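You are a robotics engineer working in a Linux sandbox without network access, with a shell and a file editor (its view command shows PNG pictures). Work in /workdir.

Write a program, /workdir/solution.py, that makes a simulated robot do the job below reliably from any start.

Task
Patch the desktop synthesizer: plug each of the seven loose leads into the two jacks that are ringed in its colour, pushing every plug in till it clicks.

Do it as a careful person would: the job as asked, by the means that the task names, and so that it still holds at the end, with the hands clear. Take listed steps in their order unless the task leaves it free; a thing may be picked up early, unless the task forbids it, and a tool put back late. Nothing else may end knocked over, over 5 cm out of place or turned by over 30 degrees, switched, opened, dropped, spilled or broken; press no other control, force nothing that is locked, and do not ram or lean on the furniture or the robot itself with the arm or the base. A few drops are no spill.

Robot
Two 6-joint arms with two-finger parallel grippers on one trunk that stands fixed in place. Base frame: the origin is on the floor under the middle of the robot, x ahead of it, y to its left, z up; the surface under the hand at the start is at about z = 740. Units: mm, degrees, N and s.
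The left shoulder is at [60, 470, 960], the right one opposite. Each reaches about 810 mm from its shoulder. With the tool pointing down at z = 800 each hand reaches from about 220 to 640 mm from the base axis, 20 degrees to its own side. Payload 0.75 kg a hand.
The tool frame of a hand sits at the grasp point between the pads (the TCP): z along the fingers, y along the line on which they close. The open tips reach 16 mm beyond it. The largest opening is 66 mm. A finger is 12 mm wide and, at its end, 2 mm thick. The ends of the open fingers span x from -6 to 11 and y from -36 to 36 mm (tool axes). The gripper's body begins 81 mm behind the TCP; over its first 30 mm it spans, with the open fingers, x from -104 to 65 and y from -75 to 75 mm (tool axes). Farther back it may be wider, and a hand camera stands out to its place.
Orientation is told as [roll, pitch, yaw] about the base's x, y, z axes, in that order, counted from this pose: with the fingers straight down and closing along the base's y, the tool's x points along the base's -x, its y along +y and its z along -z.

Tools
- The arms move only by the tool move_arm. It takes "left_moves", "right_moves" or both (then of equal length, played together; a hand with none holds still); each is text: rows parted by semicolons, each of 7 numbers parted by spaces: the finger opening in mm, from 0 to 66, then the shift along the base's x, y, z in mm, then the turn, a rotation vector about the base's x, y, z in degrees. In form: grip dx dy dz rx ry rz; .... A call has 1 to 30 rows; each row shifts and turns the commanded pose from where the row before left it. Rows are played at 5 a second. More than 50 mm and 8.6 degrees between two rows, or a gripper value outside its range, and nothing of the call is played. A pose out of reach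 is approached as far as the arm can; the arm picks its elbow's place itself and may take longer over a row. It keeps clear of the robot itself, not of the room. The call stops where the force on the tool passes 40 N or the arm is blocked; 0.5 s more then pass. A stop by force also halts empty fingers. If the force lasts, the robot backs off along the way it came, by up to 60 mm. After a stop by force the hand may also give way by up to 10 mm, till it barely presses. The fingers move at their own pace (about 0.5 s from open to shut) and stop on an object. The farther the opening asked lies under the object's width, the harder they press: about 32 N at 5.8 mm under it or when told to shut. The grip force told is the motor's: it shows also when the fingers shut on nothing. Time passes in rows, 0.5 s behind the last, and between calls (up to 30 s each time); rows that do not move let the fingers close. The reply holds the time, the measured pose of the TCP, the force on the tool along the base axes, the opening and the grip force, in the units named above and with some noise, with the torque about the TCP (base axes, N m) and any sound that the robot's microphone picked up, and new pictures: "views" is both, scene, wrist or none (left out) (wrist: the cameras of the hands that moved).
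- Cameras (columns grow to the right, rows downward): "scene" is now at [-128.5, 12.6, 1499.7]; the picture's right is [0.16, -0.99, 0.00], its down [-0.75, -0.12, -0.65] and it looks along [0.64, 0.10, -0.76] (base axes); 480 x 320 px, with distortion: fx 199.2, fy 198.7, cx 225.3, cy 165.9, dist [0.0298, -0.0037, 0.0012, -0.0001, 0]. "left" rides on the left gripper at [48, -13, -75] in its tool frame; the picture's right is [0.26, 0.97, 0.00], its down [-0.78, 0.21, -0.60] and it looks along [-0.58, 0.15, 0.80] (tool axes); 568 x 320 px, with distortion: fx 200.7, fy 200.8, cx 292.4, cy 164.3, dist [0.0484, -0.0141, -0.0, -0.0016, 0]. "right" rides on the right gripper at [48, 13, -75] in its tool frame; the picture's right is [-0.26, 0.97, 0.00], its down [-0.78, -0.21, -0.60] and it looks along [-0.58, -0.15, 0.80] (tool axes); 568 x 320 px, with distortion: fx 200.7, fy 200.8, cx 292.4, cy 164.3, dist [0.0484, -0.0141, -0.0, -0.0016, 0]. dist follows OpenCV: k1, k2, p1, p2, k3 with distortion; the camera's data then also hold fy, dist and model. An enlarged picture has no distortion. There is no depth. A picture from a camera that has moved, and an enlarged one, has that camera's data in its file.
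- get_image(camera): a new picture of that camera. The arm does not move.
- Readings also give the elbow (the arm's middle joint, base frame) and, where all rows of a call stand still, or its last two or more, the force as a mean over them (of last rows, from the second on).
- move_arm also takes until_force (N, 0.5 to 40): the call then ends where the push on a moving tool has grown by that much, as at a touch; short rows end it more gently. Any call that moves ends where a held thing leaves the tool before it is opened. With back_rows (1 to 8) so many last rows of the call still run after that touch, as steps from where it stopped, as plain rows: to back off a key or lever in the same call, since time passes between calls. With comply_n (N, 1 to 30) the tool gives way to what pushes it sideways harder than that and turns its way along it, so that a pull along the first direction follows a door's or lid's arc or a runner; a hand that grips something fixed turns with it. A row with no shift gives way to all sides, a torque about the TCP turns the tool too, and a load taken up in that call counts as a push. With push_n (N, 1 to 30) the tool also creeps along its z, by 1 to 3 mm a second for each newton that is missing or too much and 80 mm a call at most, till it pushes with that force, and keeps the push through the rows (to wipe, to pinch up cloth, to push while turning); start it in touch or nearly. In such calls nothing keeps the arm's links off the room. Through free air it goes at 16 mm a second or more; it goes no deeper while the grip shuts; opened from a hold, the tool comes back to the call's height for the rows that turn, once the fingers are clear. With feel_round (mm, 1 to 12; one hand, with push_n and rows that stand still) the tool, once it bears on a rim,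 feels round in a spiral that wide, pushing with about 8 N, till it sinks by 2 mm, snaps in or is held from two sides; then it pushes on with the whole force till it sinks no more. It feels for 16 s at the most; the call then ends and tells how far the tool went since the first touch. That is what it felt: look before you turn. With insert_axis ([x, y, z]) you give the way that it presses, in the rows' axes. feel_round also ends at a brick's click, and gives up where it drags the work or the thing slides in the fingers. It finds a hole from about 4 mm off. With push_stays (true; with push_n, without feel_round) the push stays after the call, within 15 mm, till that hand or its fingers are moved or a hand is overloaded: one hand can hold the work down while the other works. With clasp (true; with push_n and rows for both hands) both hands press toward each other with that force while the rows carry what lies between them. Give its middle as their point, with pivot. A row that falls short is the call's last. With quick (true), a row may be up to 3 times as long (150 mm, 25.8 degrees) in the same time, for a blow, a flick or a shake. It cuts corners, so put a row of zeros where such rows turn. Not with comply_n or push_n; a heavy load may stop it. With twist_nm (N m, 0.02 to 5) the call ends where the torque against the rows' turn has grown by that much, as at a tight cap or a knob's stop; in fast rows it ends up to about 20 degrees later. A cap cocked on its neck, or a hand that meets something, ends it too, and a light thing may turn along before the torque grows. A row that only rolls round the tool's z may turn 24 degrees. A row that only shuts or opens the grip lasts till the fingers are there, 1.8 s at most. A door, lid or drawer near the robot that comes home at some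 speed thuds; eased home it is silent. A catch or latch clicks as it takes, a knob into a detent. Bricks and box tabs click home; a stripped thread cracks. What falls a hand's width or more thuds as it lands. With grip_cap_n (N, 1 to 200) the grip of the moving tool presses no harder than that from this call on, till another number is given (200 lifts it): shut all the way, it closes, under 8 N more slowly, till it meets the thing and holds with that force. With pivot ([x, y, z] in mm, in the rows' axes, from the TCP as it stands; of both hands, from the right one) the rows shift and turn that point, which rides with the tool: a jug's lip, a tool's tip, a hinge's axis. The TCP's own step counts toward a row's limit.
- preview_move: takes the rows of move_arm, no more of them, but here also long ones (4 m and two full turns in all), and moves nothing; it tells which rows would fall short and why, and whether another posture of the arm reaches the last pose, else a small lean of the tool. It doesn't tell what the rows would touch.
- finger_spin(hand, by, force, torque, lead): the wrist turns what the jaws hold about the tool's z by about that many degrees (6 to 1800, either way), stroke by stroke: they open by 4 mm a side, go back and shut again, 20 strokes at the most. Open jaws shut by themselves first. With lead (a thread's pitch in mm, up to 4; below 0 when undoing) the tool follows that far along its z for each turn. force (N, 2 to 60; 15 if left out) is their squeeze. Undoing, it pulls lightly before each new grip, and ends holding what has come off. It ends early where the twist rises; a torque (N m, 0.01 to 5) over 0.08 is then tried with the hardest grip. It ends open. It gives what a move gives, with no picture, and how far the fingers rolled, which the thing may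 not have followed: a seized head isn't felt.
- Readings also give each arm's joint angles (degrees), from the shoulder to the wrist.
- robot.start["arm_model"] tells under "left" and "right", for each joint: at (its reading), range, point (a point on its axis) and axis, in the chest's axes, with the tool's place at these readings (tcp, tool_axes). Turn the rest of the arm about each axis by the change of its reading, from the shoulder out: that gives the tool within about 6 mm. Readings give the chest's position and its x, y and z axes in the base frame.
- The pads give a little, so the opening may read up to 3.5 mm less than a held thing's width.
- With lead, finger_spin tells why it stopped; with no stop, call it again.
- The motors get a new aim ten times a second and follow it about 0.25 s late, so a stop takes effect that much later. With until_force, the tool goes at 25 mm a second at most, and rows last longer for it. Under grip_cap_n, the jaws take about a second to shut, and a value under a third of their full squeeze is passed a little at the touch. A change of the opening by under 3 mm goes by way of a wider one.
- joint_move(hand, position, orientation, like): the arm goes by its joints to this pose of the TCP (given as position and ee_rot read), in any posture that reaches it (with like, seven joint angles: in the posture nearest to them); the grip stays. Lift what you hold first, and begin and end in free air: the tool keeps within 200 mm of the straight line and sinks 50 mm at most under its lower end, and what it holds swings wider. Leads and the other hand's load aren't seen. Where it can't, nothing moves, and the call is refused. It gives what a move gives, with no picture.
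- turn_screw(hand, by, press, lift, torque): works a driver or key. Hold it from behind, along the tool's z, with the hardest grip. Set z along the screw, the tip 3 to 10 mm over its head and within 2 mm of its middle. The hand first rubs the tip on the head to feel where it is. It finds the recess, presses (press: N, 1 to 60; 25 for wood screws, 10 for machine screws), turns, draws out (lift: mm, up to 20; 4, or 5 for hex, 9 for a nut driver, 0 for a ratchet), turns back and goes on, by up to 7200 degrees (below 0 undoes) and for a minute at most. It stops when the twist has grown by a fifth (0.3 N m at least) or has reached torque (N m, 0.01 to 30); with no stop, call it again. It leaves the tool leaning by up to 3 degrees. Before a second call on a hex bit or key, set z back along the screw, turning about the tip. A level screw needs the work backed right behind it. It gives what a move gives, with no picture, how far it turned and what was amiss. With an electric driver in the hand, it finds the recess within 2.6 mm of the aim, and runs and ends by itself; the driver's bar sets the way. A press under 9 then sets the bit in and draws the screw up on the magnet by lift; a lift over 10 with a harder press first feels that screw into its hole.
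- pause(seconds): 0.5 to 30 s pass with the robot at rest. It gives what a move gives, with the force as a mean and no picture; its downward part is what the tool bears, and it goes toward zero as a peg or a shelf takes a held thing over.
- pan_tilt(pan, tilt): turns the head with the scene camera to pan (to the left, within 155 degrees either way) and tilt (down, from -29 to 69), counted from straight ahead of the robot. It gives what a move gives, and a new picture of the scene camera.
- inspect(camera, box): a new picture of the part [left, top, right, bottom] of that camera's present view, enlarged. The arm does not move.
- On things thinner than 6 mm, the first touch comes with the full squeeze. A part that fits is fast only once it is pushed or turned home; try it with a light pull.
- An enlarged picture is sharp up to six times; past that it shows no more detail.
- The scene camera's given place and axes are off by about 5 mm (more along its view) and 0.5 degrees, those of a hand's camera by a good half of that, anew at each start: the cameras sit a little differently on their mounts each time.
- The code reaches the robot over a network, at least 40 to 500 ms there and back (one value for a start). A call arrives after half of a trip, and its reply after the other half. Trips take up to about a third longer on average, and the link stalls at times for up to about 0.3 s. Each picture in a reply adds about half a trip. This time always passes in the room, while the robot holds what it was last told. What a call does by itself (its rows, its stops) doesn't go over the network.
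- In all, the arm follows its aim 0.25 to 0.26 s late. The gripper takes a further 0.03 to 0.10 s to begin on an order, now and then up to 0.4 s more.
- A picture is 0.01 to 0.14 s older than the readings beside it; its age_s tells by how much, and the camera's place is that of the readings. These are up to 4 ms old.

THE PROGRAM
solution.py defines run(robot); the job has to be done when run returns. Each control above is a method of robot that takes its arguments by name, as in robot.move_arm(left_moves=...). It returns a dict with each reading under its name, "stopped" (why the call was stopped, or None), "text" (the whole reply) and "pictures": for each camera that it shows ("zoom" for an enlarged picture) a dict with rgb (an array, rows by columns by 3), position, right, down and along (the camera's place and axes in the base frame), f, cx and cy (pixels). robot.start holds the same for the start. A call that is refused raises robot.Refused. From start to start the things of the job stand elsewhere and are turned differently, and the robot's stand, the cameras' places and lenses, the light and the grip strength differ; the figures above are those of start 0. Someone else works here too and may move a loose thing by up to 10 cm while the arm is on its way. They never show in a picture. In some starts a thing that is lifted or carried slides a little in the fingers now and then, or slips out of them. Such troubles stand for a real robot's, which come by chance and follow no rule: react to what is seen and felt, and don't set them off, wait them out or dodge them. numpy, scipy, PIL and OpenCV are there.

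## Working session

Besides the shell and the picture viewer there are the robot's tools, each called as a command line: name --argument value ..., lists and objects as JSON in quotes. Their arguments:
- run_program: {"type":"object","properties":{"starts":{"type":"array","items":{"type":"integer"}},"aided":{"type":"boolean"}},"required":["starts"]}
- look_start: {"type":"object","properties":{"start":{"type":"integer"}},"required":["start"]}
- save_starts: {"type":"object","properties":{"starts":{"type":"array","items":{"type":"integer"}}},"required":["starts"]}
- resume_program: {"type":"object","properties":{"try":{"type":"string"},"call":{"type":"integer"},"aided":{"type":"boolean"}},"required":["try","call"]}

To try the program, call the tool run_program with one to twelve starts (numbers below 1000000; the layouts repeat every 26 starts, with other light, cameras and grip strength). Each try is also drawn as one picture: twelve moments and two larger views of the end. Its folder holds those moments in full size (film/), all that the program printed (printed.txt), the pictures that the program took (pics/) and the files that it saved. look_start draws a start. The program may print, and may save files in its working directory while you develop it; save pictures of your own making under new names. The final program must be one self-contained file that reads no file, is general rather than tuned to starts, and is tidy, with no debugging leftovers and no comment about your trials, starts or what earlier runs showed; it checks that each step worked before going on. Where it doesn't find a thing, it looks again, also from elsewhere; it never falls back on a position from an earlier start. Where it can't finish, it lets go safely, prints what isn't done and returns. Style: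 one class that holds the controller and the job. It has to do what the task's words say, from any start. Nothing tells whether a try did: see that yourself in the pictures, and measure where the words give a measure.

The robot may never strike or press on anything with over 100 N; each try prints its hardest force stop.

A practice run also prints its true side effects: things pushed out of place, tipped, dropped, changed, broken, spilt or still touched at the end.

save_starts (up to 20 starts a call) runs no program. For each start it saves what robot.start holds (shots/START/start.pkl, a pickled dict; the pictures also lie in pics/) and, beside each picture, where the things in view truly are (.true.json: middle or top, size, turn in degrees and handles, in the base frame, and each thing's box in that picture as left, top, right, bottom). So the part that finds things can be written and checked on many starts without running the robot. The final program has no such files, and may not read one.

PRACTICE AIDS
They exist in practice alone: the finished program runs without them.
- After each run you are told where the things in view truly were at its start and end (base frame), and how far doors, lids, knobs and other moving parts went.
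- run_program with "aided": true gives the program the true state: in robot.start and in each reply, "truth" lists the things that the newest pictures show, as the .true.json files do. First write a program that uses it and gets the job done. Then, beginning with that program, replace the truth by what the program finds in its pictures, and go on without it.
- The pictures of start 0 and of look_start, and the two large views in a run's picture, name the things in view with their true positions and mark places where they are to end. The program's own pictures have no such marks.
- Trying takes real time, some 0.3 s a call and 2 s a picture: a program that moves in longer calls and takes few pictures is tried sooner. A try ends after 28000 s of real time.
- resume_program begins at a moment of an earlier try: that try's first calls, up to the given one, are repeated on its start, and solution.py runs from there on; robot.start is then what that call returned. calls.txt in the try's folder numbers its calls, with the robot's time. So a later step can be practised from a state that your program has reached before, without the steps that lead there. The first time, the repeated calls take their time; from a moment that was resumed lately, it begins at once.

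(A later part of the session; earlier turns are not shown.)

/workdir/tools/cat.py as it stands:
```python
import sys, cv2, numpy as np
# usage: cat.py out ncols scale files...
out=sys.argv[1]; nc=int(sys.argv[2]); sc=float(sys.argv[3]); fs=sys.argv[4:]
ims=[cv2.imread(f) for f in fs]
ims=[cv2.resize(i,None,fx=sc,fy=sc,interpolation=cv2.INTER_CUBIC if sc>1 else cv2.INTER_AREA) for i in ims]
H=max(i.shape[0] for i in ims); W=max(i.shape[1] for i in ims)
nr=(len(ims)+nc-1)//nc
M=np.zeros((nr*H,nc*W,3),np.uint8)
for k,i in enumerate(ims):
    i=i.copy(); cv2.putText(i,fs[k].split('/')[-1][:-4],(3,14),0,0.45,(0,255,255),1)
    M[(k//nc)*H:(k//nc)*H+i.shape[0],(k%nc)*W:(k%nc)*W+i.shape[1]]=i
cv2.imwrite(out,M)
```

```bash
cd /workdir && cat src/c_see.py src/z_dev.py; ls runs | tail -12; cat tools/brief.sh
```

```text
def unit(v):
    return v / np.maximum(norm(v), 1e-6)[..., None]


def hsv(rgb):
    rgb = np.asarray(rgb, np.float32)
    out = cv2.cvtColor(rgb.reshape(-1, 1, 3), cv2.COLOR_RGB2HSV).reshape(rgb.shape)
    return out[..., 0], out[..., 1], out[..., 2]


def table_colour(rgb, guess):
    """The commonest colour near the guess."""
    flat = rgb.reshape(-1, 3)[::7].astype(float)
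    for tolerance in (8, 5, 4):
        near = flat[(unit(flat) @ unit(guess) > np.cos(np.radians(tolerance))) & (norm(flat) > 0.4 * norm(guess))]
        if len(near) > len(flat) / 20:
            guess = np.median(near, 0)
    return guess


def hue_window(hue, own, others):
    """One at the own hue, falling to zero about halfway to the nearest other hue on either side."""
    gaps = (np.array(others) - own) % 360
    offset = wrap(hue - own)
    return ramp(np.where(offset > 0, offset / min(gaps.min(), 75), -offset / min(360 - gaps.max(), 75)), 0.62, 0.36)


def lead_map(rgb, palette, name):
    """Three channels for a view of the table: the lead's colour, the grey of a pin, and how pale things are."""
    cast = table_colour(rgb, palette['table']) / palette['table']
    hue, saturation, value = hsv(cv2.GaussianBlur(rgb.astype(np.float32), (0, 0), 0.7))
    known = {key: hsv(colour * cast) for key, colour in palette.items()}
    hues = {key: h - BOUNCE_HUE * (key in ('orange', 'yellow')) for key, (h, _, _) in known.items() if key != 'white'}
    hues['yellow'] = min(hues['yellow'], hues['table'] + 10)
    grey = ramp(saturation / known['table'][1], 0.85, 0.6)
    light = value / known[name][2]
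    if name == 'white':
        colour = ramp(saturation / known['table'][1], 0.75, 0.55) * ramp(light, 0.33, 0.47)
    else:
        least = 0.3 if name == 'orange' else 0.08
        colour = hue_window(hue, hues.pop(name), list(hues.values()))
        colour *= ramp(saturation / known[name][1], 0.35, 0.55) * ramp(light, least, 1.6 * least)
    return np.dstack([colour, grey, 1 - saturation / known['table'][1]]).astype(np.float32)


def patch(along, across):
    return np.array([[a, b, 0.] for a in along for b in across])


def plug_likeness(look, centres, yaws):
    """Scores lying plugs: a thick body with free sides, a cable at one end and a pin at the other."""
    def at(along, across, channel=0):
        return look(centres[:, None] + patch(along, across) @ np.swapaxes(turn(2, yaws), -1, -2))[..., channel]

    length = (-10, -5, 0, 5, 10)
    body = at(length, (-3.5, 0, 3.5)).mean(1) ** 2 * (1 - at(length, (-10, 10)).mean(1))
    neck = at((-15, -18, -21), (0,)).mean(1) * (1 - at((-19, -22), (-7, 7)).mean(1))
    nose = (1 - at((19, 22), (-5, 5)).mean(1)) * (1 - 0.7 * at((31, 35), (-1.5, 1.5)).mean(1))
    pin = np.clip(1.5 * at((18, 20, 22), (0,), 1).mean(1) - at((19, 22), (-5, 5), 1).mean(1), 0, 1)
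    cable = at((-25, -29, -33, -37), np.arange(-9, 9.1, 1.5)).reshape(len(centres), 4, -1)
    cable = np.minimum(1.5 * (cable.max(2) - cable.mean(2)), 1).mean(1)
    return body * nose * (0.4 + 0.6 * neck) * (0.4 + 0.6 * cable) * (0.5 + 0.5 * pin)


def find_plugs(maps, P):
    """Lying plugs in a 1 mm plan view of one colour: (score, middle of the body, heading of the pin), best first."""
    thick = cv2.GaussianBlur(maps[..., 0], (0, 0), 3)
    thick *= thick - cv2.GaussianBlur(maps[..., 0], (0, 0), 9) > 0.2
    seeds = P[::2, ::2][thick[::2, ::2] > 0.6]
    if not len(seeds):
        return []
    seeds = seeds[::len(seeds) // 900 + 1]
    centres, yaws = np.repeat(seeds, 36, 0), np.tile(np.arange(36) * 10., len(seeds))
    scores = plug_likeness(lambda Q: sample(maps, (Q - P[0, 0])[..., 1::-1]), centres, yaws)
    found = []
    while scores.max() > 0.3:
        near = norm(centres - centres[scores.argmax()]) < 17
        weight = np.clip(scores - 0.85 * scores.max(), 0, None) * near * (abs(wrap(yaws - yaws[scores.argmax()])) < 45)
        found.append((scores.max(), weight @ centres / weight.sum(), bearing(weight @ heading(yaws))))
        scores[near] = 0
    return found


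def climb(score, spread, counts):
    """The change with the best score, by random search under a Gaussian prior."""
    random, mean, covariance = np.random.default_rng(0), np.zeros(len(spread)), np.diag(spread ** 2)
    for count in counts:
        changes = random.multivariate_normal(mean, covariance, count)
        best = changes[np.argsort(0.5 * ((changes / spread) ** 2).sum(1) - score(changes))[:50]]
        mean, covariance = best.mean(0), np.cov(best.T) * 1.5 + np.diag((spread * 0.015) ** 2)
    return mean


def plug_rim(eye, middles, pins, swell, margin):
    """Points just inside and just outside the outline of plugs (rows) as seen from the eye."""
    along, radius, across, ahead = OUTLINE.T
    radius = radius + swell[:, None] * (radius > 5)
    centres = middles[:, None] + along[:, None] * pins[:, None]
    sight = unit(centres - eye)
    side = unit(np.cross(pins[:, None], sight))
    onward = np.cross(sight, side) * ahead[:, None]
    bulge = abs((sight * pins[:, None]).sum(-1)) * np.sqrt(1 - across ** 2)
    rim = centres + radius[..., None] * (side * across[:, None] + onward * bulge[..., None])
    outward = np.where(ahead[:, None] == 0, side * across[:, None], onward)
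    return rim - margin * outward, rim + margin * outward


def fit_plug(picture, colour, shown, axes, middle, spread):
    """Fits a plug's outline to a map of its colour, where that is not hidden.

    spread: along, across and up in mm, pitch and yaw in degrees. Gives its axes, its middle and the agreement.
    """
    def moved(changes):
        return axes @ turn(2, changes[..., 4]) @ turn(1, changes[..., 3]), middle + changes[..., :3] @ axes.T

    def agreement(changes):
        R, middles = moved(changes)
        inner, outer = (sample(image, project(picture, P))
                        for P in plug_rim(picture['position'], middles, R[..., 0], changes[:, 5], margin))
        weight = inner[..., 1] * outer[..., 1]
        return (weight * (inner[..., 0] - outer[..., 0])).sum(1), weight.sum(1)

    spread, found = np.r_[spread, 0.25], np.zeros(6)
    for margin, counts in ((1.8, (2000, 1000, 500, 500)), (0.7, (500,) * 7)):
        blur = 0.7 * margin * picture['f'] / norm(middle - picture['position'])
        image = np.dstack([cv2.GaussianBlur(colour, (0, 0), blur), shown])
        narrow = np.minimum(spread, [1.5, 1.5, 4, 8, 4, 1]) if margin < 1 else spread
        found = found + climb(lambda changes: 3 * agreement(found + changes)[0], narrow, counts)
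    (total,), (weight,) = agreement(found[None])
    return *moved(found), total / max(weight, 10) / 0.85


def plug_edges(eye):
    """The edges of a plug that show from an eye, in its own axes: points, directions, and body (0), pin (1) or tip (2)."""
    sides = np.roll(HEXAGON, -1, 0) - HEXAGON
    facing = unit(HEXAGON + sides / 2) @ eye > PLUG_RADIUS
    rows = []
    for k, (corner, side) in enumerate(zip(HEXAGON, sides)):
        if facing[k] or facing[k - 1]:
            rows += [(*corner + along * AHEAD, *AHEAD, 0) for along in np.arange(-10, 11.5, 1.5)]
        if facing[k] != (eye[0] > FRONT):
            rows += [(*corner + share * side + FRONT * AHEAD, *side / 6, 0) for share in np.linspace(0.12, 0.88, 7)]
    across = unit(np.cross(AHEAD, eye))
    end = TIP * AHEAD + TIP_RADIUS * unit(eye * [0, 1, 1]) * np.sign(TIP - eye[0])
    rows += [(*along * AHEAD + radius * across, *AHEAD, 1) for along in range(18, 24) for radius in (-PIN_RADIUS, PIN_RADIUS)]
    rows += [(*end + aside * across, *across, 2) for aside in np.linspace(-0.3, 0.3, 7)]
    rows = np.array(rows)
    return rows[:, :3], rows[:, 3:6], rows[:, 6].astype(int)


def seek_edges(picture, images, axes, middle, reach):
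    """A plug's edges that show within reach of where they are expected: points, kinds, normals and pixels."""
    points, directions, kinds = plug_edges((picture['position'] - middle) @ axes)
    uv, onward, core = (project(picture, middle + P @ axes.T)
                        for P in (points, points + 0.1 * directions, points * AHEAD - (directions[:, :1] == 0) * AHEAD))
    along = unit(onward - uv)
    normals = along[:, ::-1] * [1, -1]
    normals *= np.sign(((uv - core) * normals).sum(1))[:, None]
    steps = np.linspace(-1, 1, 41) * np.where(kinds == 2, 2.5, reach)[:, None] * picture['f'] / norm(middle - picture['position'])
    profiles = np.mean([sample(images, (uv + k * along)[:, None] + steps[..., None] * normals[:, None]) for k in (-1, 0, 1)], 0)
    slopes = np.gradient(profiles[..., :4], axis=1) / np.diff(steps)[:, :1, None]
    strength = cv2.GaussianBlur(np.where(kinds[:, None] > 0, -100 * slopes[..., 3], norm(slopes[..., :3])), (9, 1), 1.5)
    peaks, heights = strength.argmax(1), strength.max(1)
    weights = np.clip(strength - 0.6 * heights[:, None], 1e-9, None) * (abs(np.arange(41) - peaks[:, None]) < 10)
    seen = uv + normals * ((weights * steps).sum(1) / weights.sum(1))[:, None]
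    good = (heights > 2.5) & (abs(peaks - 20) < 17) & (profiles[..., 4].min(1) > 0.9)
    return points[good], kinds[good], normals[good], seen[good]


def gauge_plug(picture, pale, shown, axes, middle, spread):
    """The exact pose of a near plug from its edges: how many of them agree, its axes and its middle."""
    def moved(x):
        return axes @ turn(2, x[4]) @ turn(1, x[3]) @ turn(0, x[5]), middle + axes @ x[:3]

    def residuals(x):
        R, centre = moved(x)
        off = ((project(picture, centre + points @ R.T) - seen) * normals).sum(1)
        return np.r_[off / np.array([0.12, 0.2, 0.12])[kinds] * norm(middle - picture['position']) / picture['f'], x / spread]

    images, found = np.dstack([cv2.GaussianBlur(picture['rgb'].astype(np.float32), (0, 0), 0.6), pale, shown]), np.zeros(6)
    limit = 2.5 * np.maximum(spread, 1)
    for reach in (1.4, 1., 0.7):
        points, kinds, normals, seen = seek_edges(picture, images, *moved(found), reach)
        fit = least_squares(residuals, found, bounds=(-limit, limit), loss='cauchy', f_scale=1.5 + 6 * (reach > 1), max_nfev=12)
        found = fit.x
    return np.exp(-fit.fun[:-6] ** 2 / 2).sum(), *moved(found)


def match_plug(picture, pale, shown, axes, middle, pitch):
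    """The best gauging of a plug whose roll is unknown and whose pitch is known only to so many degrees."""
    return max((gauge_plug(picture, pale, shown, axes @ turn(1, tilt) @ turn(0, roll), middle, (3, 2, 4, pitch, 3, 20))
                for roll in range(-20, 40, 10) for tilt in (0, pitch, 2 * pitch)), key=lambda fit: fit[0])


def finger_mask(picture, fingers):
    """One where a picture is not covered by these fingers (sets of corners)."""
    shown = np.ones(picture['rgb'].shape[:2], np.float32)
    for corners in fingers:
        hull = cv2.convexHull(np.round(project(picture, corners)).astype(np.int32))
        cv2.fillConvexPoly(shown, hull, 0)
        cv2.polylines(shown, [hull], True, 0, int(2 * picture['f'] / norm(corners[0] - picture['position'])) + 1)
    return shown


def find_grid(pictures):
    """The pose of the field of jacks, as bright discs on a dark panel."""
    step, pad = 2., 70
    P = plan_grid(WORKSPACE[0], WORKSPACE[1], step, TABLE + PANEL_HEIGHT)
    radius = np.hypot(*np.mgrid[-9:10, -9:10]) * step
    inner, outer = radius < RING - 1, (radius > RING + 1) & (radius < RING + 5)
    discs = cv2.filter2D(np.log(plan_view(pictures, P).max(2) + 20), -1, inner / inner.sum() - outer / outer.sum())
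    rows, columns = discs.shape
    discs = np.pad(np.clip(discs, -1, 0.5), pad)
    best = (-np.inf, None)
    for yaw in np.arange(-45, 45.1, 1.5):
        offsets = np.round(JACKS @ turn(2, yaw).T / step).astype(int) + pad
        score = sum(discs[i:i + rows, j:j + columns] for i, j, _ in offsets)
        if score.max() > best[0]:
            best = (score.max(), (turn(2, yaw), P[np.unravel_index(score.argmax(), score.shape)]))
    return best[1]


def ring_maps(rgb, palette):
    """For a view of the panel: a map of each ring colour and of the dark ground."""
    hue, saturation, value = hsv(cv2.GaussianBlur(rgb.astype(np.float32), (0, 0), 0.7))
    known = {name: hsv(colour) for name, colour in palette.items() if name != 'table'}
    light = value / np.median([v for _, _, v in known.values()])
    maps = {'dark': ramp(light, 0.55, 0.4) * ramp(saturation, 0.55, 0.4)}
    for name, (h, s, _) in known.items():
        if name == 'white':
            maps[name] = ramp(saturation, 0.42, 0.3) * ramp(light, 0.42, 0.6)
        else:
            others = [other[0] for key, other in known.items() if key not in (name, 'white')]
            maps[name] = hue_window(hue, h, others) * ramp(saturation / s, 0.45, 0.65) * ramp(light, 0.12, 0.22)
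    return {name: m.astype(np.float32) for name, m in maps.items()}


def nudged(pose, change, pivot):
    """A pose after shifts and turns (six numbers each) about a pivot."""
    R = rotmat(change[..., 3:])
    return R @ pose[0], R @ (pose[1] - pivot) + pivot + change[..., :3]


def seek_rings(picture, maps, rings, pose, pivot, spread):
    """A rough pose of the panel by random search about a guess."""
    names = list(maps)
    stack = np.stack([np.pad(maps[name], 1, constant_values=0.6 if name == 'dark' else 0.3) for name in names])
    points = np.vstack([JACKS[jack] + circle(r, 8) for jack in rings for r in (RING - 3, RING + 2.3)])
    layers = np.repeat([names.index(key) for name in rings.values() for key in (name, 'dark')], 8)
    weights = np.tile(np.repeat([1, 0.3], 8), len(rings))

    def score(changes):
        R, t = nudged(pose, changes, pivot)
        uv = project(picture, points @ np.swapaxes(R, 1, 2) + t[:, None])
        u, v = (np.clip(uv[..., k] + 1.5, 0, stack.shape[2 - k] - 1).astype(int) for k in (0, 1))
        return stack[layers, v, u] @ weights

    return nudged(pose, climb(score, spread, (2500, 2000) + (600,) * 7), pivot)


def ring_edges(picture, maps, rings, pose, reach):
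    """Where the rings' outer edges show: their jacks, outward directions and pixels."""
    value, outward = picture['rgb'].max(2).astype(np.float32), circle(1, 48)
    radii, found = RING + np.linspace(-reach - 0.8, reach + 0.8, 41), []
    for jack, name in rings.items():
        uv = project(picture, (JACKS[jack] + outward[:, None] * radii[:, None]) @ pose[0].T + pose[1])
        inside, dark = sample(maps[name], uv), sample(maps['dark'], uv)
        fall = cv2.GaussianBlur(-np.diff(sample(value, uv)), (7, 1), 1.5)
        for k in np.flatnonzero(in_view(picture, uv).all(1)):
            m = fall[k, 4:-4].argmax() + 4
            if min(inside[k, :m].max(), dark[k, m + 1:].max()) > 0.7 and fall[k, m] > 0:
                weight = np.clip(fall[k, m - 4:m + 5] - 0.4 * fall[k, m], 0, None)
                at = m + 0.5 + weight @ np.arange(-4, 5) / weight.sum()
                found.append([*JACKS[jack], *outward[k], *(np.interp(at, np.arange(41), side) for side in uv[k].T)])
    return np.split(np.array(found).reshape(-1, 8), [3, 6], 1)


def fit_rings(picture, maps, rings, pose, pivot, spread):
    """The exact pose of the panel from its rings' edges, and how many edge points agree with it."""
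    limit = np.r_[4 * spread, 2]
    for reach in (2.5, 1.2):
        centres, outward, seen = ring_edges(picture, maps, rings, pose, reach)
        if len(seen) < 25:
            return pose, 0
        ahead, behind = (project(picture, (centres + RING * outward + side * np.cross(UP, outward)) @ pose[0].T + pose[1])
                         for side in (0.1, -0.1))
        normals = unit(ahead - behind)[:, ::-1] * [1, -1]

        def residuals(x):
            R, t = nudged(pose, x[:6], pivot)
            off = project(picture, (centres + (RING + x[6]) * outward) @ R.T + t) - seen
            return np.r_[(off * normals).sum(1), 0.5 * x[:6] / spread, 2 * x[6]]

        fit = least_squares(residuals, np.zeros(7), bounds=(-limit, limit), loss='cauchy', f_scale=0.7, max_nfev=20)
        pose = nudged(pose, fit.x[:6], pivot)
    return pose, int((abs(fit.fun[:-7]) < 1).sum())


def hole_shows(pictures, centre):
    """Whether a jack shows empty: a black hole in a grey nut."""
    hole = plan_view(pictures, plan_grid(centre - 1.5, centre + 1.6, 0.5, centre[2])).max(2).min()
    _, saturation, value = hsv(np.median(plan_view(pictures, centre + circle(3.4, 16)[None]), (0, 1)))
    return hole < 0.2 * value and saturation < 0.4


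def sight_finger(picture, corners):
    """The direction in which a dark fingertip's upper corner truly shows, or None if it does not stand out."""
    half = int(0.07 * picture['f'])
    outline = project(picture, corners)
    corner = np.round(outline[2])
    drawn = np.zeros((2 * half + 1,) * 2, np.uint8)
    cv2.fillConvexPoly(drawn, cv2.convexHull(np.round((outline - corner + half) * 16).astype(np.int32)), 255, cv2.LINE_AA, 4)
    window = cv2.getRectSubPix(picture['rgb'].max(2).astype(np.float32), (4 * half + 1,) * 2, tuple(corner))
    low, high = np.percentile(window, (8, 70))
    dark = ramp((window - low) / max(high - low, 1), 0.7, 0.3).astype(np.float32)
    likeness = cv2.matchTemplate(dark, drawn.astype(np.float32), cv2.TM_CCOEFF_NORMED)
    if likeness.max() < 0.97:
        return None
    weight = np.clip(likeness - likeness.max() + 0.02, 0, None)
    u, v = outline[2] + (np.indices(weight.shape)[::-1] * weight).sum((1, 2)) / weight.sum() - half
    return camera_axes(picture) @ unit(np.array([u - picture['cx'], v - picture['cy'], picture['f']]))


import sys, pickle, base64, time
np.set_printoptions(precision=1, suppress=True, linewidth=220, legacy='1.25')
WHY = {}
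DEV = {'calls': 0, 'n': 0, 'ims': {}}
class Counted:
    def __init__(s, robot):
        s._r = robot; DEV['robot'] = s; DEV['out'] = sys.stdout; sys.stdout = open('out.txt', 'w', buffering=1); DEV['calls'] = BASE; DEV['time'] = 0; DEV['t0'] = time.time()
    def __getattr__(s, k):
        v = getattr(s._r, k)
        if k in ('start', 'Refused'): return v
        def f(**a):
            DEV['calls'] += 1; r = v(**a); DEV['time'] = r.get('time', DEV['time'])
            if r.get('heard'): say('   heard', r['heard'], k)
            for p in (r.get('pictures') or {}).values(): p['call'] = DEV['calls']
            return r
        return f
def say(*a): print(f"{DEV['calls']:4d}", *[round(float(x), 2) if isinstance(x, (float, np.floating)) else x for x in a])
def note(kind, **k):
    for key in ('picture', 'side'):
        if key in k: k[key] = dict(k[key]); k[key]['rgb'] = cv2.imencode('.jpg', k[key]['rgb'], [cv2.IMWRITE_JPEG_QUALITY, 97, cv2.IMWRITE_JPEG_SAMPLING_FACTOR, cv2.IMWRITE_JPEG_SAMPLING_FACTOR_444])[1]
    pickle.dump((kind, DEV['calls'], k), open('notes.pkl', 'ab'))
def dots(picture, P, colour):
    im = DEV['ims'].setdefault(picture['call'], picture['rgb'][:, :, ::-1].copy())
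    for old in list(DEV['ims'])[:-4]: del DEV['ims'][old]
    for u, v in project(picture, P):
        if abs(u) + abs(v) < 9000: cv2.circle(im, (int(u * 4), int(v * 4)), 4, colour, -1, cv2.LINE_AA, 2)
    cv2.imwrite(f"v{picture['call']:04d}.jpg", im)
def draw(picture, middle, axes):
    dots(picture, np.vstack([plug_rim(picture['position'], middle[None], axes[None, :, 0], np.zeros(1), 0)[0][0], middle + TIP * axes[:, 0]]), (255, 255, 0))
def draw_edges(picture, middle, axes):
    dots(picture, middle + plug_edges((picture['position'] - middle) @ axes)[0][::2] @ axes.T, (255, 255, 0))
def draw_rings(picture, panel):
    dots(picture, (JACKS[:, None] + circle(RING, 8)).reshape(-1, 3) @ panel[0].T + panel[1], (255, 0, 255))
def draw_plan(pictures, low, high):
    cv2.imwrite(f"s{DEV['calls']:04d}.jpg", plan_view(pictures, plan_grid(low, high + 90 * np.array([1, 0]), 1., TABLE + 5))[::-1, ::-1, ::-1].astype(np.uint8))
def peek(tag):
    if PEEK: cv2.imwrite(f"p{DEV['calls'] + 1:04d}.jpg", DEV['robot'].inspect(camera='scene', box=[105, 70, 345, 230])['pictures']['zoom']['rgb'][:, :, ::-1]); say('  peek', tag)
KEYS = ('panel', 'rings', 'palette', 'offset', 'seated', 'first_seen', 'sightings', 'cast', 'names', 'eye', 'lens')
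def keep(job, name):
    say(f"== {name} t={DEV['time']} real={time.time() - DEV['t0']:.0f} seated={sorted(job.seated)}")
    pickle.dump({**{k: getattr(job, k) for k in KEYS}, 'lens': {h: {**job.lens[h], 'rgb': np.zeros((320, 568, 0))} for h in HANDS}}, open(f"state{DEV['calls']:04d}.pkl", 'wb'))
def show(p):
    f = lambda q: q and f'({q.middle[0]:.0f},{q.middle[1]:.0f})@{wrap(q.yaw):.0f}'
    say(' PLAN', p.cost, p.hand, f(p.plug), p.grasp, 'jack', p.jack, *(['via', f(p.place), p.laying, 'HANG' * int(p.hang)] if p.place else []), '|', WHY.get(p.cost)); WHY.clear()
def restore(job):
    if RESUME: job.__dict__.update(pickle.loads(base64.b64decode(RESUME)))
    return bool(RESUME)
def finish():
    lines = open('out.txt').read().split('\n'); sys.stdout = DEV['out']
    print('\n'.join([l[:110] for l in lines if l and not l[:4].strip().isdigit()] + [l for l in lines if '== end' in l]))
035_start13
035_start39
035_start65
035_start91
036_start79
036_start80
036_start82
036_start84
036_start85
036_start86
036_start88
036_start90
#!/bin/bash
grep -v " miss \|seen\|panel \|exact\|offset\|push\| tip \| spot \|azim\|peek\|track\|EMPTY \[\]\|heard snap" $1/out.txt | sed 's/array(//g; s/Plug(middle=//g; s/\([0-9]\.[0-9]\)[0-9]\{5,\}/\1/g; s/  */ /g; s/, 745.2\])//g; s/ seated=.*//; s/\.\([], ]\)/\1/g; s/ move_arm//; s/stopped in row//; s/the force on the tool passed its limit//; s/ real=[0-9]*//; s/(the readings.*//' | cut -c1-${2:-150} | grep -v " gap\| held" 
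```

```bash
cd /workdir && tools/brief.sh runs/036_start85 170
```

```text
 19 == blue t=4.6
 26 PLAN 0.37 right (311,-48)@90 [ 40 180 0 0] jack 14 | pick 0.1 trail 0.1 seat [0.2 0.3]
 52 == blue t=53.2
 58 PLAN 8.08 right None [ 40 180 0 0] jack None via (332,0)@95 [ 40 180 0 0] HANG | None
 66 pull 12 [0.3 0.2 0.5] [-1.3, -2.9, -13.5]
 67 pull 17 [1.6 0.9 2.3] [-1.1, -3.2, -15.7]
 68 heard pop
 68 pull 22 [15.6 13 40.5] [0.8, -0.6, -4.8]
 73 MATE [-22 -32 0] 0.65
 77 LAID [ 354.4 -274.1 745.6] -85.43
 83 == blue t=104.0
 90 PLAN 0.35 right (364,-271)@-90 [ 40 180 0 12] jack 14 | pick 0.2 trail 0.0 seat [0.2 0.3]
 101 heard thud
 104 == blue t=127.6
 111 PLAN 1.35 right (344,-24)@80 [ 40 180 0 12] jack 14 | pick 1.0 trail 0.2 seat [0.2 0.3]
 133 MISS slide -1.06 at [0.9 1.4 0 ] next [-0.7 -0.9 0 ]
 148 == blue t=178.4
 154 PLAN 3.02 right (382,-308)@-100 [ 0 180 0 -12] jack 3 via (357,-274)@-85 [ 0 180 0 0] | pick 0.8 travel 0.0 lay 0.3 turn 0.3 bare 0.0 move 0.4 pass 2.6 seat 1.0
 189 == orange t=228.3
 196 PLAN 2.36 left (437,325)@30 [ 40 180 0 0] jack 12 via (312,-103)@-100 [ 40 180 0 0] HANG | pick 0.0 travel 0.6 lay 0.0 turn 0.0 bare 0.2 move 1.1 pass 1.8 seat 0.3
 209 MATE [18 38 0] 0.65
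 213 LAID [360.2 169.7 742.8] 80.13
 238 == orange t=297.3
 244 PLAN 5.44 left (417,148)@130 [ 0 180 0 0] jack None via (330,24)@95 [ 0 180 0 0] | pick 2.3 travel 0.0 lay 0.0 turn inf bare 0.1 move 0.9 pass 1.6 seat inf
 260 == orange t=323.2
 266 PLAN 1.03 right (333,30)@110 [ 40 180 0 -24] jack 15 | pick 0.9 trail 0.0 seat [0.1 0.3]
 288 MISS slide -0.67 at [ 0.4 3.2 -0 ] next [ 0.4 -0.2 0 ]
 298 MISS slide 0.22 at [2.5 1.1 0 ] next [-0.6 0 0 ]
 308 MISS slide -0.29 at [ 2.3 0.9 -0 ] next [-1 -0.2 0 ]
 318 MISS slide -0.47 at [ 1.2 -0.2 -0 ] next [-2.3 0.4 0 ]
 333 == purple t=405.6
 340 PLAN 7.01 left (446,174)@-36 [ 40 180 0 12] jack 6 via (333,-176)@-85 [ 40 180 0 0] HANG | pick 0.8 travel 0.8 lay 0.8 turn 0.8 bare 0.0 move 2.7 pass 2.5 seat 1.9
 353 MATE [-7 42 0] 0.67
 357 LAID [305.3 99.5 745.9] 95.17
purple lead: the jack is out of reach with this hold
 370 MATE [18 80 0] 0.63
 374 LAID [307 99.4 738.6] 95.17
 380 == purple t=483.0
 397 PLAN 2.21 right (336,-179)@-90 [ 0 180 0 0] jack 16 via (362,-324)@-85 [ 0 180 0 0] HANG | pick 0.2 travel 0.0 lay 0.0 turn 0.5 bare 0.0 move 0.9 pass 2.1 seat 0.1
 409 MATE [-27 92 0] 0.59
 413 LAID [336.6 -49.9 741.4] 95.17
 437 == purple t=543.3
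 443 PLAN 1.66 right (327,-58)@110 [ 40 180 0 -24] jack 6 | pick 0.7 trail 0.0 seat [0.9 1.2]
 470 == yellow t=582.7
 477 PLAN 1.02 left (542,295)@20 [ 40 180 0 0] jack 10 | pick 0.0 trail 0.7 seat [0.3 0.4]
 504 == yellow t=623.3
 510 PLAN 4.4 left (524,161)@70 [ 15 180 -12 0] jack None via (411,132)@50 [ 15 180 0 0] | pick 0.6 travel 0.0 lay 0.0 turn 0.0 bare 0.0 move 0.9 pass 2.4 seat 7.1
 527 == yellow t=650.4
 533 PLAN 1.55 right (408,121)@60 [ 40 180 0 -12] jack 13 | pick 0.7 trail 0.0 seat [0.8 1.2]
 560 == white t=694.7
 568 PLAN 2.95 right (346,-410)@-180 [-15 180 12 0] jack 17 via (324,-76)@95 [-15 180 0 0] HANG | pick 1.5 travel 0.2 lay 0.0 turn 0.0 bare 0.1 move 0.6 pass 1.6 seat 0.1
 580 MATE [-61 -18 0] 0.62
 584 LAID [ 346.9 -351.7 745.9] -84.76
 609 == white t=771.1
 615 PLAN 1.53 right (369,-384)@-100 [ 40 180 0 12] jack 8 | pick 0.6 trail 0.0 seat [1 1.2]
 642 == red t=811.9
 650 PLAN 4.12 right (351,-568)@160 [ 0 180 -12 -12] jack 0 via (313,48)@95 [ 0 180 0 0] HANG | pick 1.0 travel 0.8 lay 0.0 turn 0.0 bare 0.2 move 1.1 pass 2.6 seat 1.1
 662 MATE [-45 -5 0] 0.63
 666 LAID [ 338.7 -227 749.1] -84.8
 691 == red t=879.6
 697 PLAN 8.27 right None [ 40 180 0 0] jack None via (321,124)@95 [ 40 180 0 0] HANG | None
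 705 pull 12 [0.4 1.8 1.7] [-1.0, 0.0, -14.2]
 706 heard pop
 706 pull 17 [ 9.4 10.7 31 ] [2.0, 1.3, -2.2]
red lead: the fingers do not hold the plug
 710 heard thud joint_move
 710 == red t=904.3
 756 PLAN inf None None None jack None | None
 756 == red t=929.2
 802 PLAN inf None None None jack None | None
 802 == green t=954.7
 809 PLAN 4.45 right (439,-342)@-170 [-15 180 12 12] jack 5 via (326,-74)@94 [-15 180 0 0] HANG | pick 1.9 travel 0.4 lay 0.0 turn 0.0 bare 0.1 move 0.7 pass 2.7 seat 1.2
 817 STOP  5 (right hand):  at 40 N (the reading
 822 MATE [-63 -20 0] 0.62
 826 LAID [ 347.5 -348.2 746.9] -85.51
 850 == green t=1027.0
 856 PLAN 2.31 right (364,-335)@-100 [ 35 180 12 12] jack 1 | pick 1.2 trail 0.0 seat [1 1.1]
green lead: the fingers do not hold the plug
 870 == green t=1053.5
 876 PLAN 5.38 right None [ 40 180 0 0] jack None via (324,-49)@94 [ 40 180 0 0] HANG | None
green lead: the fingers do not hold the plug
 887 == green t=1075.4
 893 PLAN 4.27 right (352,-38)@-150 [-15 180 0 -12] jack 1 via (324,-49)@95 [-15 180 0 0] | pick 1.2 travel 0.3 lay 0.0 turn 0.1 bare 0.2 move 0.9 pass 2.7 seat 1.2
 928 == pass t=1130.5
 934 == red t=1130.5
 980 PLAN inf None None None jack None | None
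 980 == red t=1155.1
1026 PLAN inf None None None jack None | None
1026 == pass t=1179.1
1032 == end t=1179.1
Not fully plugged in: red
```

```bash
cd /workdir && tools/brief.sh runs/036_start88 170; echo; tools/brief.sh runs/036_start90 170
```

```text
 14 == blue t=5.3
 21 PLAN 1.24 left (320,117)@90 [ 35 180 0 0] jack 14 | pick 0.1 trail 0.9 seat [0.2 0.3]
 48 == blue t=61.3
 54 PLAN 8.3 left None [ 40 180 0 0] jack None via (333,-65)@-91 [ 40 180 0 0] HANG | None
 62 pull 12 [ 0.6 -0.4 1.3] [-5.0, 1.4, -11.8]
 63 pull 17 [ 1.5 -1 3.4] [-2.9, 1.4, -15.4]
 64 pull 22 [ 2.6 -1.8 5.3] [-4.1, 1.4, -21.1]
 65 heard pop
 65 pull 27 [ 19 -16 54.4] [-0.8, 0.2, -5.9]
 69 MATE [53 -2 0] 0.64
 73 LAID [335.9 209.8 744.7] 89.31
 77 == blue t=110.4
 84 PLAN 0.32 left (327,225)@90 [ 40 180 0 0] jack 14 | pick 0.1 trail 0.0 seat [0.2 0.3]
 111 == blue t=155.8
 117 PLAN 2.79 left (349,-31)@-110 [ 0 180 12 12] jack 3 via (335,-17)@-90 [ 0 180 0 0] | pick 0.7 travel 0.0 lay 0.0 turn 0.1 bare 0.1 move 0.4 pass 2.5 seat 0.9
 151 == orange t=215.1
 158 PLAN 2.76 left (457,472)@-10 [ 15 180 -12 0] jack 12 via (335,9)@-90 [ 15 180 0 0] HANG | pick 0.9 travel 0.0 lay 0.0 turn 0.1 bare 0.2 move 0.8 pass 1.7 seat 0.2
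 170 MATE [ 57 -85 0] 0.07
 174 LAID [335.6 284 743 ] 89.67
 197 == orange t=288.9
 203 PLAN 8.35 left None [ 40 180 0 0] jack None via (335,-16)@-90 [ 40 180 0 0] HANG | None
 211 pull 12 [ 1.5 -0.2 1.3] [-2.7, 3.7, -10.8]
 212 heard pop
 212 pull 17 [11.1 -9.7 28 ] [0.4, 1.6, -2.6]
 217 MATE [-6 43 0] 0.63
 221 LAID [336.3 258.5 744.2] 89.7
 225 == orange t=341.9
 232 PLAN 0.51 left (337,-18)@-100 [ 40 180 0 12] jack 12 | pick 0.3 trail 0.0 seat [0.2 0.3]
 254 MISS slide -3.0 at [-2.7 -0.3 -0.2] next [1.4 0.4 0 ]
 264 MISS slide -0.33 at [ 2.8 -0.8 -0 ] next [0.3 0.1 0 ]
 274 MISS slide 0.31 at [ 2.6 -1.1 0 ] next [-0.1 0.5 0 ]
 284 MISS slide -1.15 at [-0.2 0.2 -0 ] next [-0.6 -2 0 ]
 294 MISS slide 0.34 at [ 0.5 -3.2 0 ] next [-0.2 1.9 0 ]
 304 MISS slide 0.05 at [0.9 0.6 0 ] next [-1.2 1.9 0 ]
orange lead: the plug has not clicked in
 310 == orange t=455.2
 317 PLAN 2.0 left (335,-13)@-108 [ 0 180 0 0] jack 15 via (321,9)@-91 [ 0 180 0 0] | pick 0.3 travel 0.0 lay 0.0 turn 0.1 bare 0.2 move 0.1 pass 3.9 seat 0.8
 334 TEXT time: 488.6 | left_position: [320.4, 22.6, 757.2] | left_ee_rot: [0.0, 41.7, 81.7] | left_ft_force: [-11.4, 18.1, 25.1] | left_wrist_torque: [0.1, 0.3, 0.02] | 
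 337 == orange t=495.1
 351 PLAN 6.12 left (322,2)@-100 [ 40 180 0 12] jack 15 | pick 5.3 trail 0.0 seat [0.8 1 ]
 377 == orange t=548.6
 390 PLAN 6.41 right None [ 40 180 0 0] jack None via (338,159)@89 [ 40 180 0 0] HANG | None
 398 pull 12 [0.9 2.1 2 ] [-3.9, -4.1, -13.6]
 399 heard pop
 399 pull 17 [10.8 10.5 36.7] [0.9, -0.1, -2.7]
 404 MATE [ 6 -36 0] 0.66
 408 LAID [ 333.8 -116.1 745.9] -90.87
 412 == orange t=604.6
 419 PLAN 0.58 right (331,168)@90 [ 40 180 0 0] jack 15 | pick 0.3 trail 0.0 seat [0.3 0.5]
 446 == orange t=654.4
 452 PLAN 3.23 left (352,-106)@-130 [ 15 180 12 12] jack 12 via (336,-66)@-91 [ 15 180 0 0] | pick 1.7 travel 0.0 lay 0.0 turn 0.4 bare 0.0 move 0.5 pass 2.1 seat 0.2
 486 == yellow t=712.4
 493 PLAN 1.27 left (546,345)@0 [ 40 180 0 0] jack 10 | pick 0.8 trail 0.4 seat [0.1 0.3]
 520 == yellow t=761.3
 534 PLAN 8.02 left (543,287)@3 [ 40 180 -12 -24] jack 13 | pick 6.7 trail 0.0 seat [1.3 1.7]
 556 MISS slide -0.41 at [-0.2 -1.9 0 ] next [-0.2 1.8 0 ]
 571 == purple t=826.8
 586 PLAN 3.33 left (473,372)@10 [ 35 180 0 12] jack 6 via (336,-41)@-91 [ 35 180 0 0] HANG | pick 0.2 travel 0.7 lay 0.0 turn 0.4 bare 0.1 move 0.9 pass 2.9 seat 1.0
 599 MATE [-8 50 0] 0.64
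 603 LAID [340 235.4 744.2] 89.42
 627 == purple t=908.9
 633 PLAN 3.1 left (359,242)@100 [ 35 180 -12 -24] jack 16 | pick 1.8 trail 0.0 seat [1 1.3]
 659 == white t=954.0
 666 PLAN 2.01 right (344,-257)@160 [ 0 180 0 0] jack 17 via (307,59)@104 [ 0 180 0 0] HANG | pick 0.0 travel 0.2 lay 0.2 turn 0.2 bare 0.3 move 0.7 pass 1.9 seat 0.3
 678 MATE [-28 -47 0] 0.64
 682 LAID [ 379.1 -208.3 743.8] -75.54
 706 == white t=1032.7
 712 PLAN 3.71 right (387,-222)@-110 [ 0 180 0 0] jack 8 via (350,-141)@-91 [ 0 180 0 0] | pick 0.1 travel 0.0 lay 0.0 turn 1.6 bare 0.0 move 0.5 pass 4.2 seat 1.0
white lead: the rings do not show clearly
 742 == white t=1088.9
 748 PLAN 1.18 right (358,-133)@-70 [ 40 180 0 0] jack 8 | pick 0.1 trail 0.0 seat [1.1 1.2]
 775 == red t=1137.3
 782 PLAN 10.61 right (360,-355)@-170 [ 0 180 12 12] jack None via (336,-66)@-91 [ 0 180 0 0] HANG | pick 0.8 travel 0.1 lay 0.0 turn inf bare 0.0 move 5.9 pass 3.3 seat 
 794 MATE [-14 61 0] 0.63
 798 LAID [339.4 207.6 741.8] 89.47
 803 == red t=1184.5
 810 PLAN 2.52 left (340,208)@77 [ 0 180 0 0] jack 0 via (340,409)@89 [ 0 180 0 0] HANG | pick 0.1 travel 0.0 lay 0.0 turn 0.0 bare 0.0 move 1.0 pass 3.9 seat 0.9
 822 MATE [-26 -69 0] 0.6
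 826 LAID [334.9 137.7 753.4] -90.5
 853 == red t=1264.8
 859 PLAN 5.71 left (362,136)@-120 [-35 0 12 -12] jack None via (323,159)@-105 [-35 0 0 0] | pick 2.2 travel 0.0 lay 0.0 turn 5.2 bare 0.1 move 0.4 pass 2.5 seat 0.9
 875 == red t=1298.2
 881 PLAN 2.12 left (327,162)@-130 [ 0 180 0 0] jack 11 via (322,109)@-90 [ 0 180 0 0] | pick 0.0 travel 0.1 lay 0.0 turn 0.1 bare 0.1 move 0.4 pass 4.0 seat 0.9
red lead: the plug does not show clearly
 899 == red t=1337.1
 905 PLAN 2.64 left (318,140)@-120 [ 35 180 12 12] jack 11 | pick 1.4 trail 0.0 seat [0.9 1.3]
 932 == green t=1386.8
 939 PLAN 6.83 right (463,-184)@-180 [-15 0 0 0] jack None via (322,34)@105 [-15 0 -12 0] HANG | pick 0.0 travel 0.3 lay 0.8 turn 0.8 bare 0.2 move 1.6 pass 3.7 seat 1.9
 951 MATE [-38 -51 0] 0.62
 955 LAID [ 390.3 -231 744.8] -75.43
 960 == green t=1436.2
 967 PLAN 3.06 left (318,41)@90 [ 15 180 0 0] jack 5 via (323,259)@90 [ 15 180 0 0] HANG | pick 0.2 travel 0.0 lay 0.0 turn 0.0 bare 0.1 move 1.3 pass 4.0 seat 1.0
 979 MATE [ 6 -6 0] 0.68
 983 LAID [323.1 -15.1 751.8] -90.44
1009 == green t=1510.9
1015 PLAN 1.46 left (313,-35)@-100 [ 35 180 0 0] jack 1 | pick 0.1 trail 0.0 seat [1.2 1.3]
1042 == pass t=1559.0
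1048 == end t=1559.0
All seven leads are plugged in.

 13 == blue t=4.9
 16 PLAN 2.58 right (294,-27)@80 [ 15 180 0 0] jack 14 via (308,-252)@-84 [ 15 180 0 0] HANG | pick 0.1 travel 1.1 lay 0.0 turn 0.0 bare 0.1 move 1.3 pass 1.7 seat 0.2
 24 TEXT time: 29.0 | left_position: [358.9, 469.6, 1033.8] | left_ee_rot: [-0.1, -8.8, 0.3] | left_ft_force: [2.8, -0.8, 0.7] | left_wrist_torque: [0.03, 0.0, 0.09] | le
 26 == blue t=34.1
 29 PLAN 2.89 right (283,-42)@50 [ 0 180 0 -12] jack 14 via (308,-252)@-84 [ 0 180 0 0] HANG | pick 0.8 travel 0.3 lay 0.0 turn 0.0 bare 0.2 move 1.1 pass 1.7 seat 0.2
 41 MATE [-23 54 0] 0.65
 45 LAID [279.1 26.2 746.6] 95.53
 49 TEXT time: 77.6 | left_position: [358.2, 470.1, 1034.2] | left_ee_rot: [-0.1, -8.9, 0.3] | left_ft_force: [1.0, -0.4, -0.1] | left_wrist_torque: [-0.01, 0.0, 0.04] | 
 52 == blue t=83.1
 76 PLAN 5.82 right (309,-265)@-80 [ 25 180 0 12] jack 14 via (325,126)@81 [ 25 180 0 0] HANG | pick 3.3 travel 1.2 lay 0.3 turn 0.5 bare 0.1 move 0.9 pass 1.9 seat 0.2
 89 MATE [-10 -36 0] 0.67
 93 LAID [ 281.4 -153.2 740.2] -99.44
 118 == blue t=174.0
 141 PLAN 2.8 right None [ 40 180 0 0] jack None via (325,126)@81 [ 40 180 0 0] HANG | None
 149 pull 12 [-0.2 2 1 ] [-3.4, -1.1, -11.2]
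 150 pull 17 [0.4 3 2.6] [-4.2, -2.2, -17.6]
 151 heard pop
 151 pull 22 [12.7 15.9 46.9] [-0.9, -0.5, -5.3]
 155 MATE [27 8 0] 0.68
 159 LAID [ 279.6 -145.7 744.4] -99.46
 166 == blue t=241.3
 169 PLAN 0.5 left (338,123)@75 [ 40 180 0 -12] jack 14 | pick 0.2 trail 0.0 seat [0.3 0.4]
 195 == blue t=283.1
 197 PLAN 2.42 right (272,-163)@-120 [ 25 180 0 12] jack 3 via (281,-146)@-99 [ 25 180 0 0] | pick 0.4 travel 0.0 lay 0.1 turn 0.1 bare 0.1 move 0.3 pass 2.5 seat 1.0
 231 == orange t=334.5
 234 PLAN 2.87 left (380,372)@-10 [ 35 180 0 12] jack 12 via (278,-70)@-99 [ 35 180 0 0] HANG | pick 0.7 travel 1.2 lay 0.1 turn 0.1 bare 0.1 move 0.9 pass 1.8 seat 0.3
 247 MATE [ 7 25 0] 0.65
 251 LAID [314.6 201.4 743.8] 80.75
 277 == orange t=410.7
 279 PLAN 6.03 left (344,219)@130 [ 15 180 0 0] jack 15 via (329,150)@81 [ 15 180 0 0] | pick 3.7 travel 0.0 lay 0.0 turn 0.2 bare 0.1 move 0.6 pass 2.0 seat 1.0
 313 == purple t=462.3
 316 PLAN 4.34 left (352,214)@0 [ 15 180 12 12] jack 6 via (289,-97)@-99 [ 15 180 0 0] HANG | pick 0.9 travel 1.7 lay 0.0 turn 0.0 bare 0.2 move 1.2 pass 2.6 seat 1.1
 329 MATE [-17 41 0] 0.65
 333 LAID [331.2 171.5 750.1] 80.74
 360 == purple t=539.8
 362 PLAN 1.08 right (303,131)@110 [ 35 180 0 -24] jack 16 | pick 0.8 trail 0.0 seat [0.1 0.3]
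 389 == yellow t=582.4
 392 PLAN 1.83 left (493,310)@-20 [ 40 180 0 12] jack 10 | pick 0.6 trail 1.1 seat [0.2 0.3]
 418 == yellow t=626.2
 428 PLAN 3.58 left (498,241)@60 [ 15 180 0 0] jack 13 via (434,234)@36 [ 15 180 0 0] | pick 0.1 travel 0.0 lay 0.0 turn 0.8 bare 0.0 move 0.6 pass 3.9 seat 1.6
 464 == white t=686.7
 467 PLAN 3.7 right (330,-396)@160 [-15 0 12 -12] jack None via (282,-45)@96 [-15 0 12 0] HANG | pick 0.6 travel 0.1 lay 0.2 turn 20.6 bare 0.1 move 0.7 pass 1.6 seat 0.1
 479 MATE [-73 -8 0] 0.61
 483 LAID [ 305.2 -316.7 741.6] -84.35
 488 == white t=734.7
 491 PLAN 0.26 right (331,-327)@-70 [ 40 180 0 0] jack 17 | pick 0.0 trail 0.1 seat [0.1 0.3]
white lead: the rings do not show clearly
 510 == white t=774.8
 513 PLAN 1.8 right (328,-334)@-80 [ 25 180 0 0] jack 17 via (301,-302)@-84 [ 25 180 0 0] HANG | pick 0.0 travel 0.0 lay 0.0 turn 0.0 bare 0.0 move 1.1 pass 3.2 seat 0.2
 525 MATE [ 9 -5 0] 0.7
 529 LAID [272.7 -27.5 749.3] 95.68
 556 == white t=849.4
 558 PLAN 3.04 right (250,-18)@140 [ 15 180 0 0] jack 8 via (282,-45)@96 [ 15 180 0 0] | pick 0.5 travel 0.1 lay 0.4 turn 0.4 bare 0.1 move 0.5 pass 2.5 seat 1.0
 594 == red t=907.5
 597 PLAN 6.92 right (363,-516)@-180 [-15 0 -12 0] jack None via (276,-171)@-99 [-15 0 -12 0] HANG | pick 0.6 travel 0.0 lay 0.2 turn 8.7 bare 0.1 move 3.1 pass 2.4 seat 
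 605 STOP  4 (right hand):  at 48 N (the reading
 609 MATE [24 -6 0] 0.67
 613 LAID [324.3 92.5 749.8] 80.66
 618 STOP  2 (right hand):  at 40 N (the reading
 621 == red t=957.7
 624 PLAN 2.43 left (286,124)@100 [ 25 180 0 0] jack 0 via (290,4)@-99 [ 25 180 0 0] HANG | pick 0.1 travel 0.5 lay 0.0 turn 0.1 bare 0.0 move 0.7 pass 4.0 seat 0.9
 637 MATE [ 3 71 0] 0.61
 641 LAID [335.9 273.4 743.7] 80.66
 667 == red t=1040.0
 669 PLAN 0.87 left (340,257)@80 [ 40 180 0 0] jack 11 | pick 0.1 trail 0.0 seat [0.8 1.2]
 695 == green t=1084.3
 698 PLAN 4.77 right (351,-210)@-180 [ 0 180 0 12] jack 5 via (309,-253)@-84 [ 0 180 0 0] HANG | pick 1.2 travel 0.2 lay 0.0 turn 0.0 bare 0.0 move 1.3 pass 3.2 seat 1.7
 710 MATE [-6 71 0] 0.63
 714 LAID [281.9 24.2 752.6] 95.68
 720 TEXT time: 1130.9 | left_position: [358.4, 469.7, 1034.3] | left_ee_rot: [0.0, -8.9, 0.3] | left_ft_force: [1.3, 0.5, 0.3] | left_wrist_torque: [0.02, -0.02, 0.04] |
 723 == green t=1136.9
 726 PLAN 3.22 left (269,32)@90 [ 15 180 12 0] jack 1 via (290,4)@-99 [ 15 180 0 0] HANG | pick 0.3 travel 0.8 lay 0.0 turn 0.1 bare 0.0 move 0.8 pass 2.8 seat 1.3
 739 MATE [-5 56 0] 0.63
 743 LAID [336.3 274.1 745.8] 80.67
 769 == green t=1215.8
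 779 PLAN 5.32 left None [ 40 180 0 0] jack None via (286,-21)@-99 [ 40 180 0 0] HANG | None
 787 pull 12 [ 5.5 -2.5 8.5] [-4.5, 1.8, -10.5]
 788 heard pop
 788 pull 17 [ 14.9 -13.7 44 ] [-0.3, 0.5, -5.1]
 792 MATE [ 39 -11 0] 0.65
 796 LAID [330.6 250.3 745.4] 80.65
 802 == green t=1266.0
 805 PLAN 1.53 left (326,285)@80 [ 40 180 0 0] jack 1 | pick 0.2 trail 0.1 seat [1.3 1.4]
 832 == green t=1314.0
 834 PLAN 1.63 left (306,-5)@-105 [ 35 180 0 12] jack 5 | pick 0.5 trail 0.0 seat [1.1 1.2]
 860 == pass t=1357.6
 862 == end t=1357.6
All seven leads are plugged in.
```

```bash
cd /workdir && ls runs/036_start85/s0*.jpg | tail -14; python3 tools/cat.py tmp/a.png 2 1.0 runs/036_start85/s0697.jpg runs/036_start85/s0716.jpg; grep -n "held thing\|SLIP" runs/036_start*/out.txt | cut -c1-170
```

```text
runs/036_start85/s0787.jpg
runs/036_start85/s0794.jpg
runs/036_start85/s0801.jpg
runs/036_start85/s0808.jpg
runs/036_start85/s0856.jpg
runs/036_start85/s0876.jpg
runs/036_start85/s0893.jpg
runs/036_start85/s0934.jpg
runs/036_start85/s0940.jpg
runs/036_start85/s0958.jpg
runs/036_start85/s0965.jpg
runs/036_start85/s0972.jpg
runs/036_start85/s0979.jpg
runs/036_start85/s0986.jpg
runs/036_start84/out.txt:298: 279    held [-3.1 -1.7  5.9] pitch 8.77 count 54 needed 48 angle 30.82 SLIP
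runs/036_start84/out.txt:312: 289    held [4.4 0.9 0.7] pitch -6.02 count 46 needed 46 angle 36.89 SLIP
runs/036_start85/out.txt:85: 101    STOP stopped in row 10 (right hand): the held thing left the tool; the commanded pose is now th
runs/036_start85/out.txt:86:blue lead: stopped in row 10 (right hand): the held thing left the tool; the commanded pose is now the measured one
runs/036_start85/out.txt:265: 282    held [ 0.  -1.2 -6.7] pitch 11.91 count 50 needed 36 angle 39.12 SLIP
runs/036_start85/out.txt:531: 549    held [ 0.4  0.3 -2.1] pitch -2.68 count 43 needed 40 angle 50.29 SLIP
runs/036_start85/out.txt:788: 883    STOP stopped in row 2 (right hand): the held thing left the tool; the commanded pose is now the
runs/036_start88/out.txt:238: 248    held [ 0.7  0.  -2.5] pitch -9.59 count 37 needed 36 angle 60.63 SLIP
```

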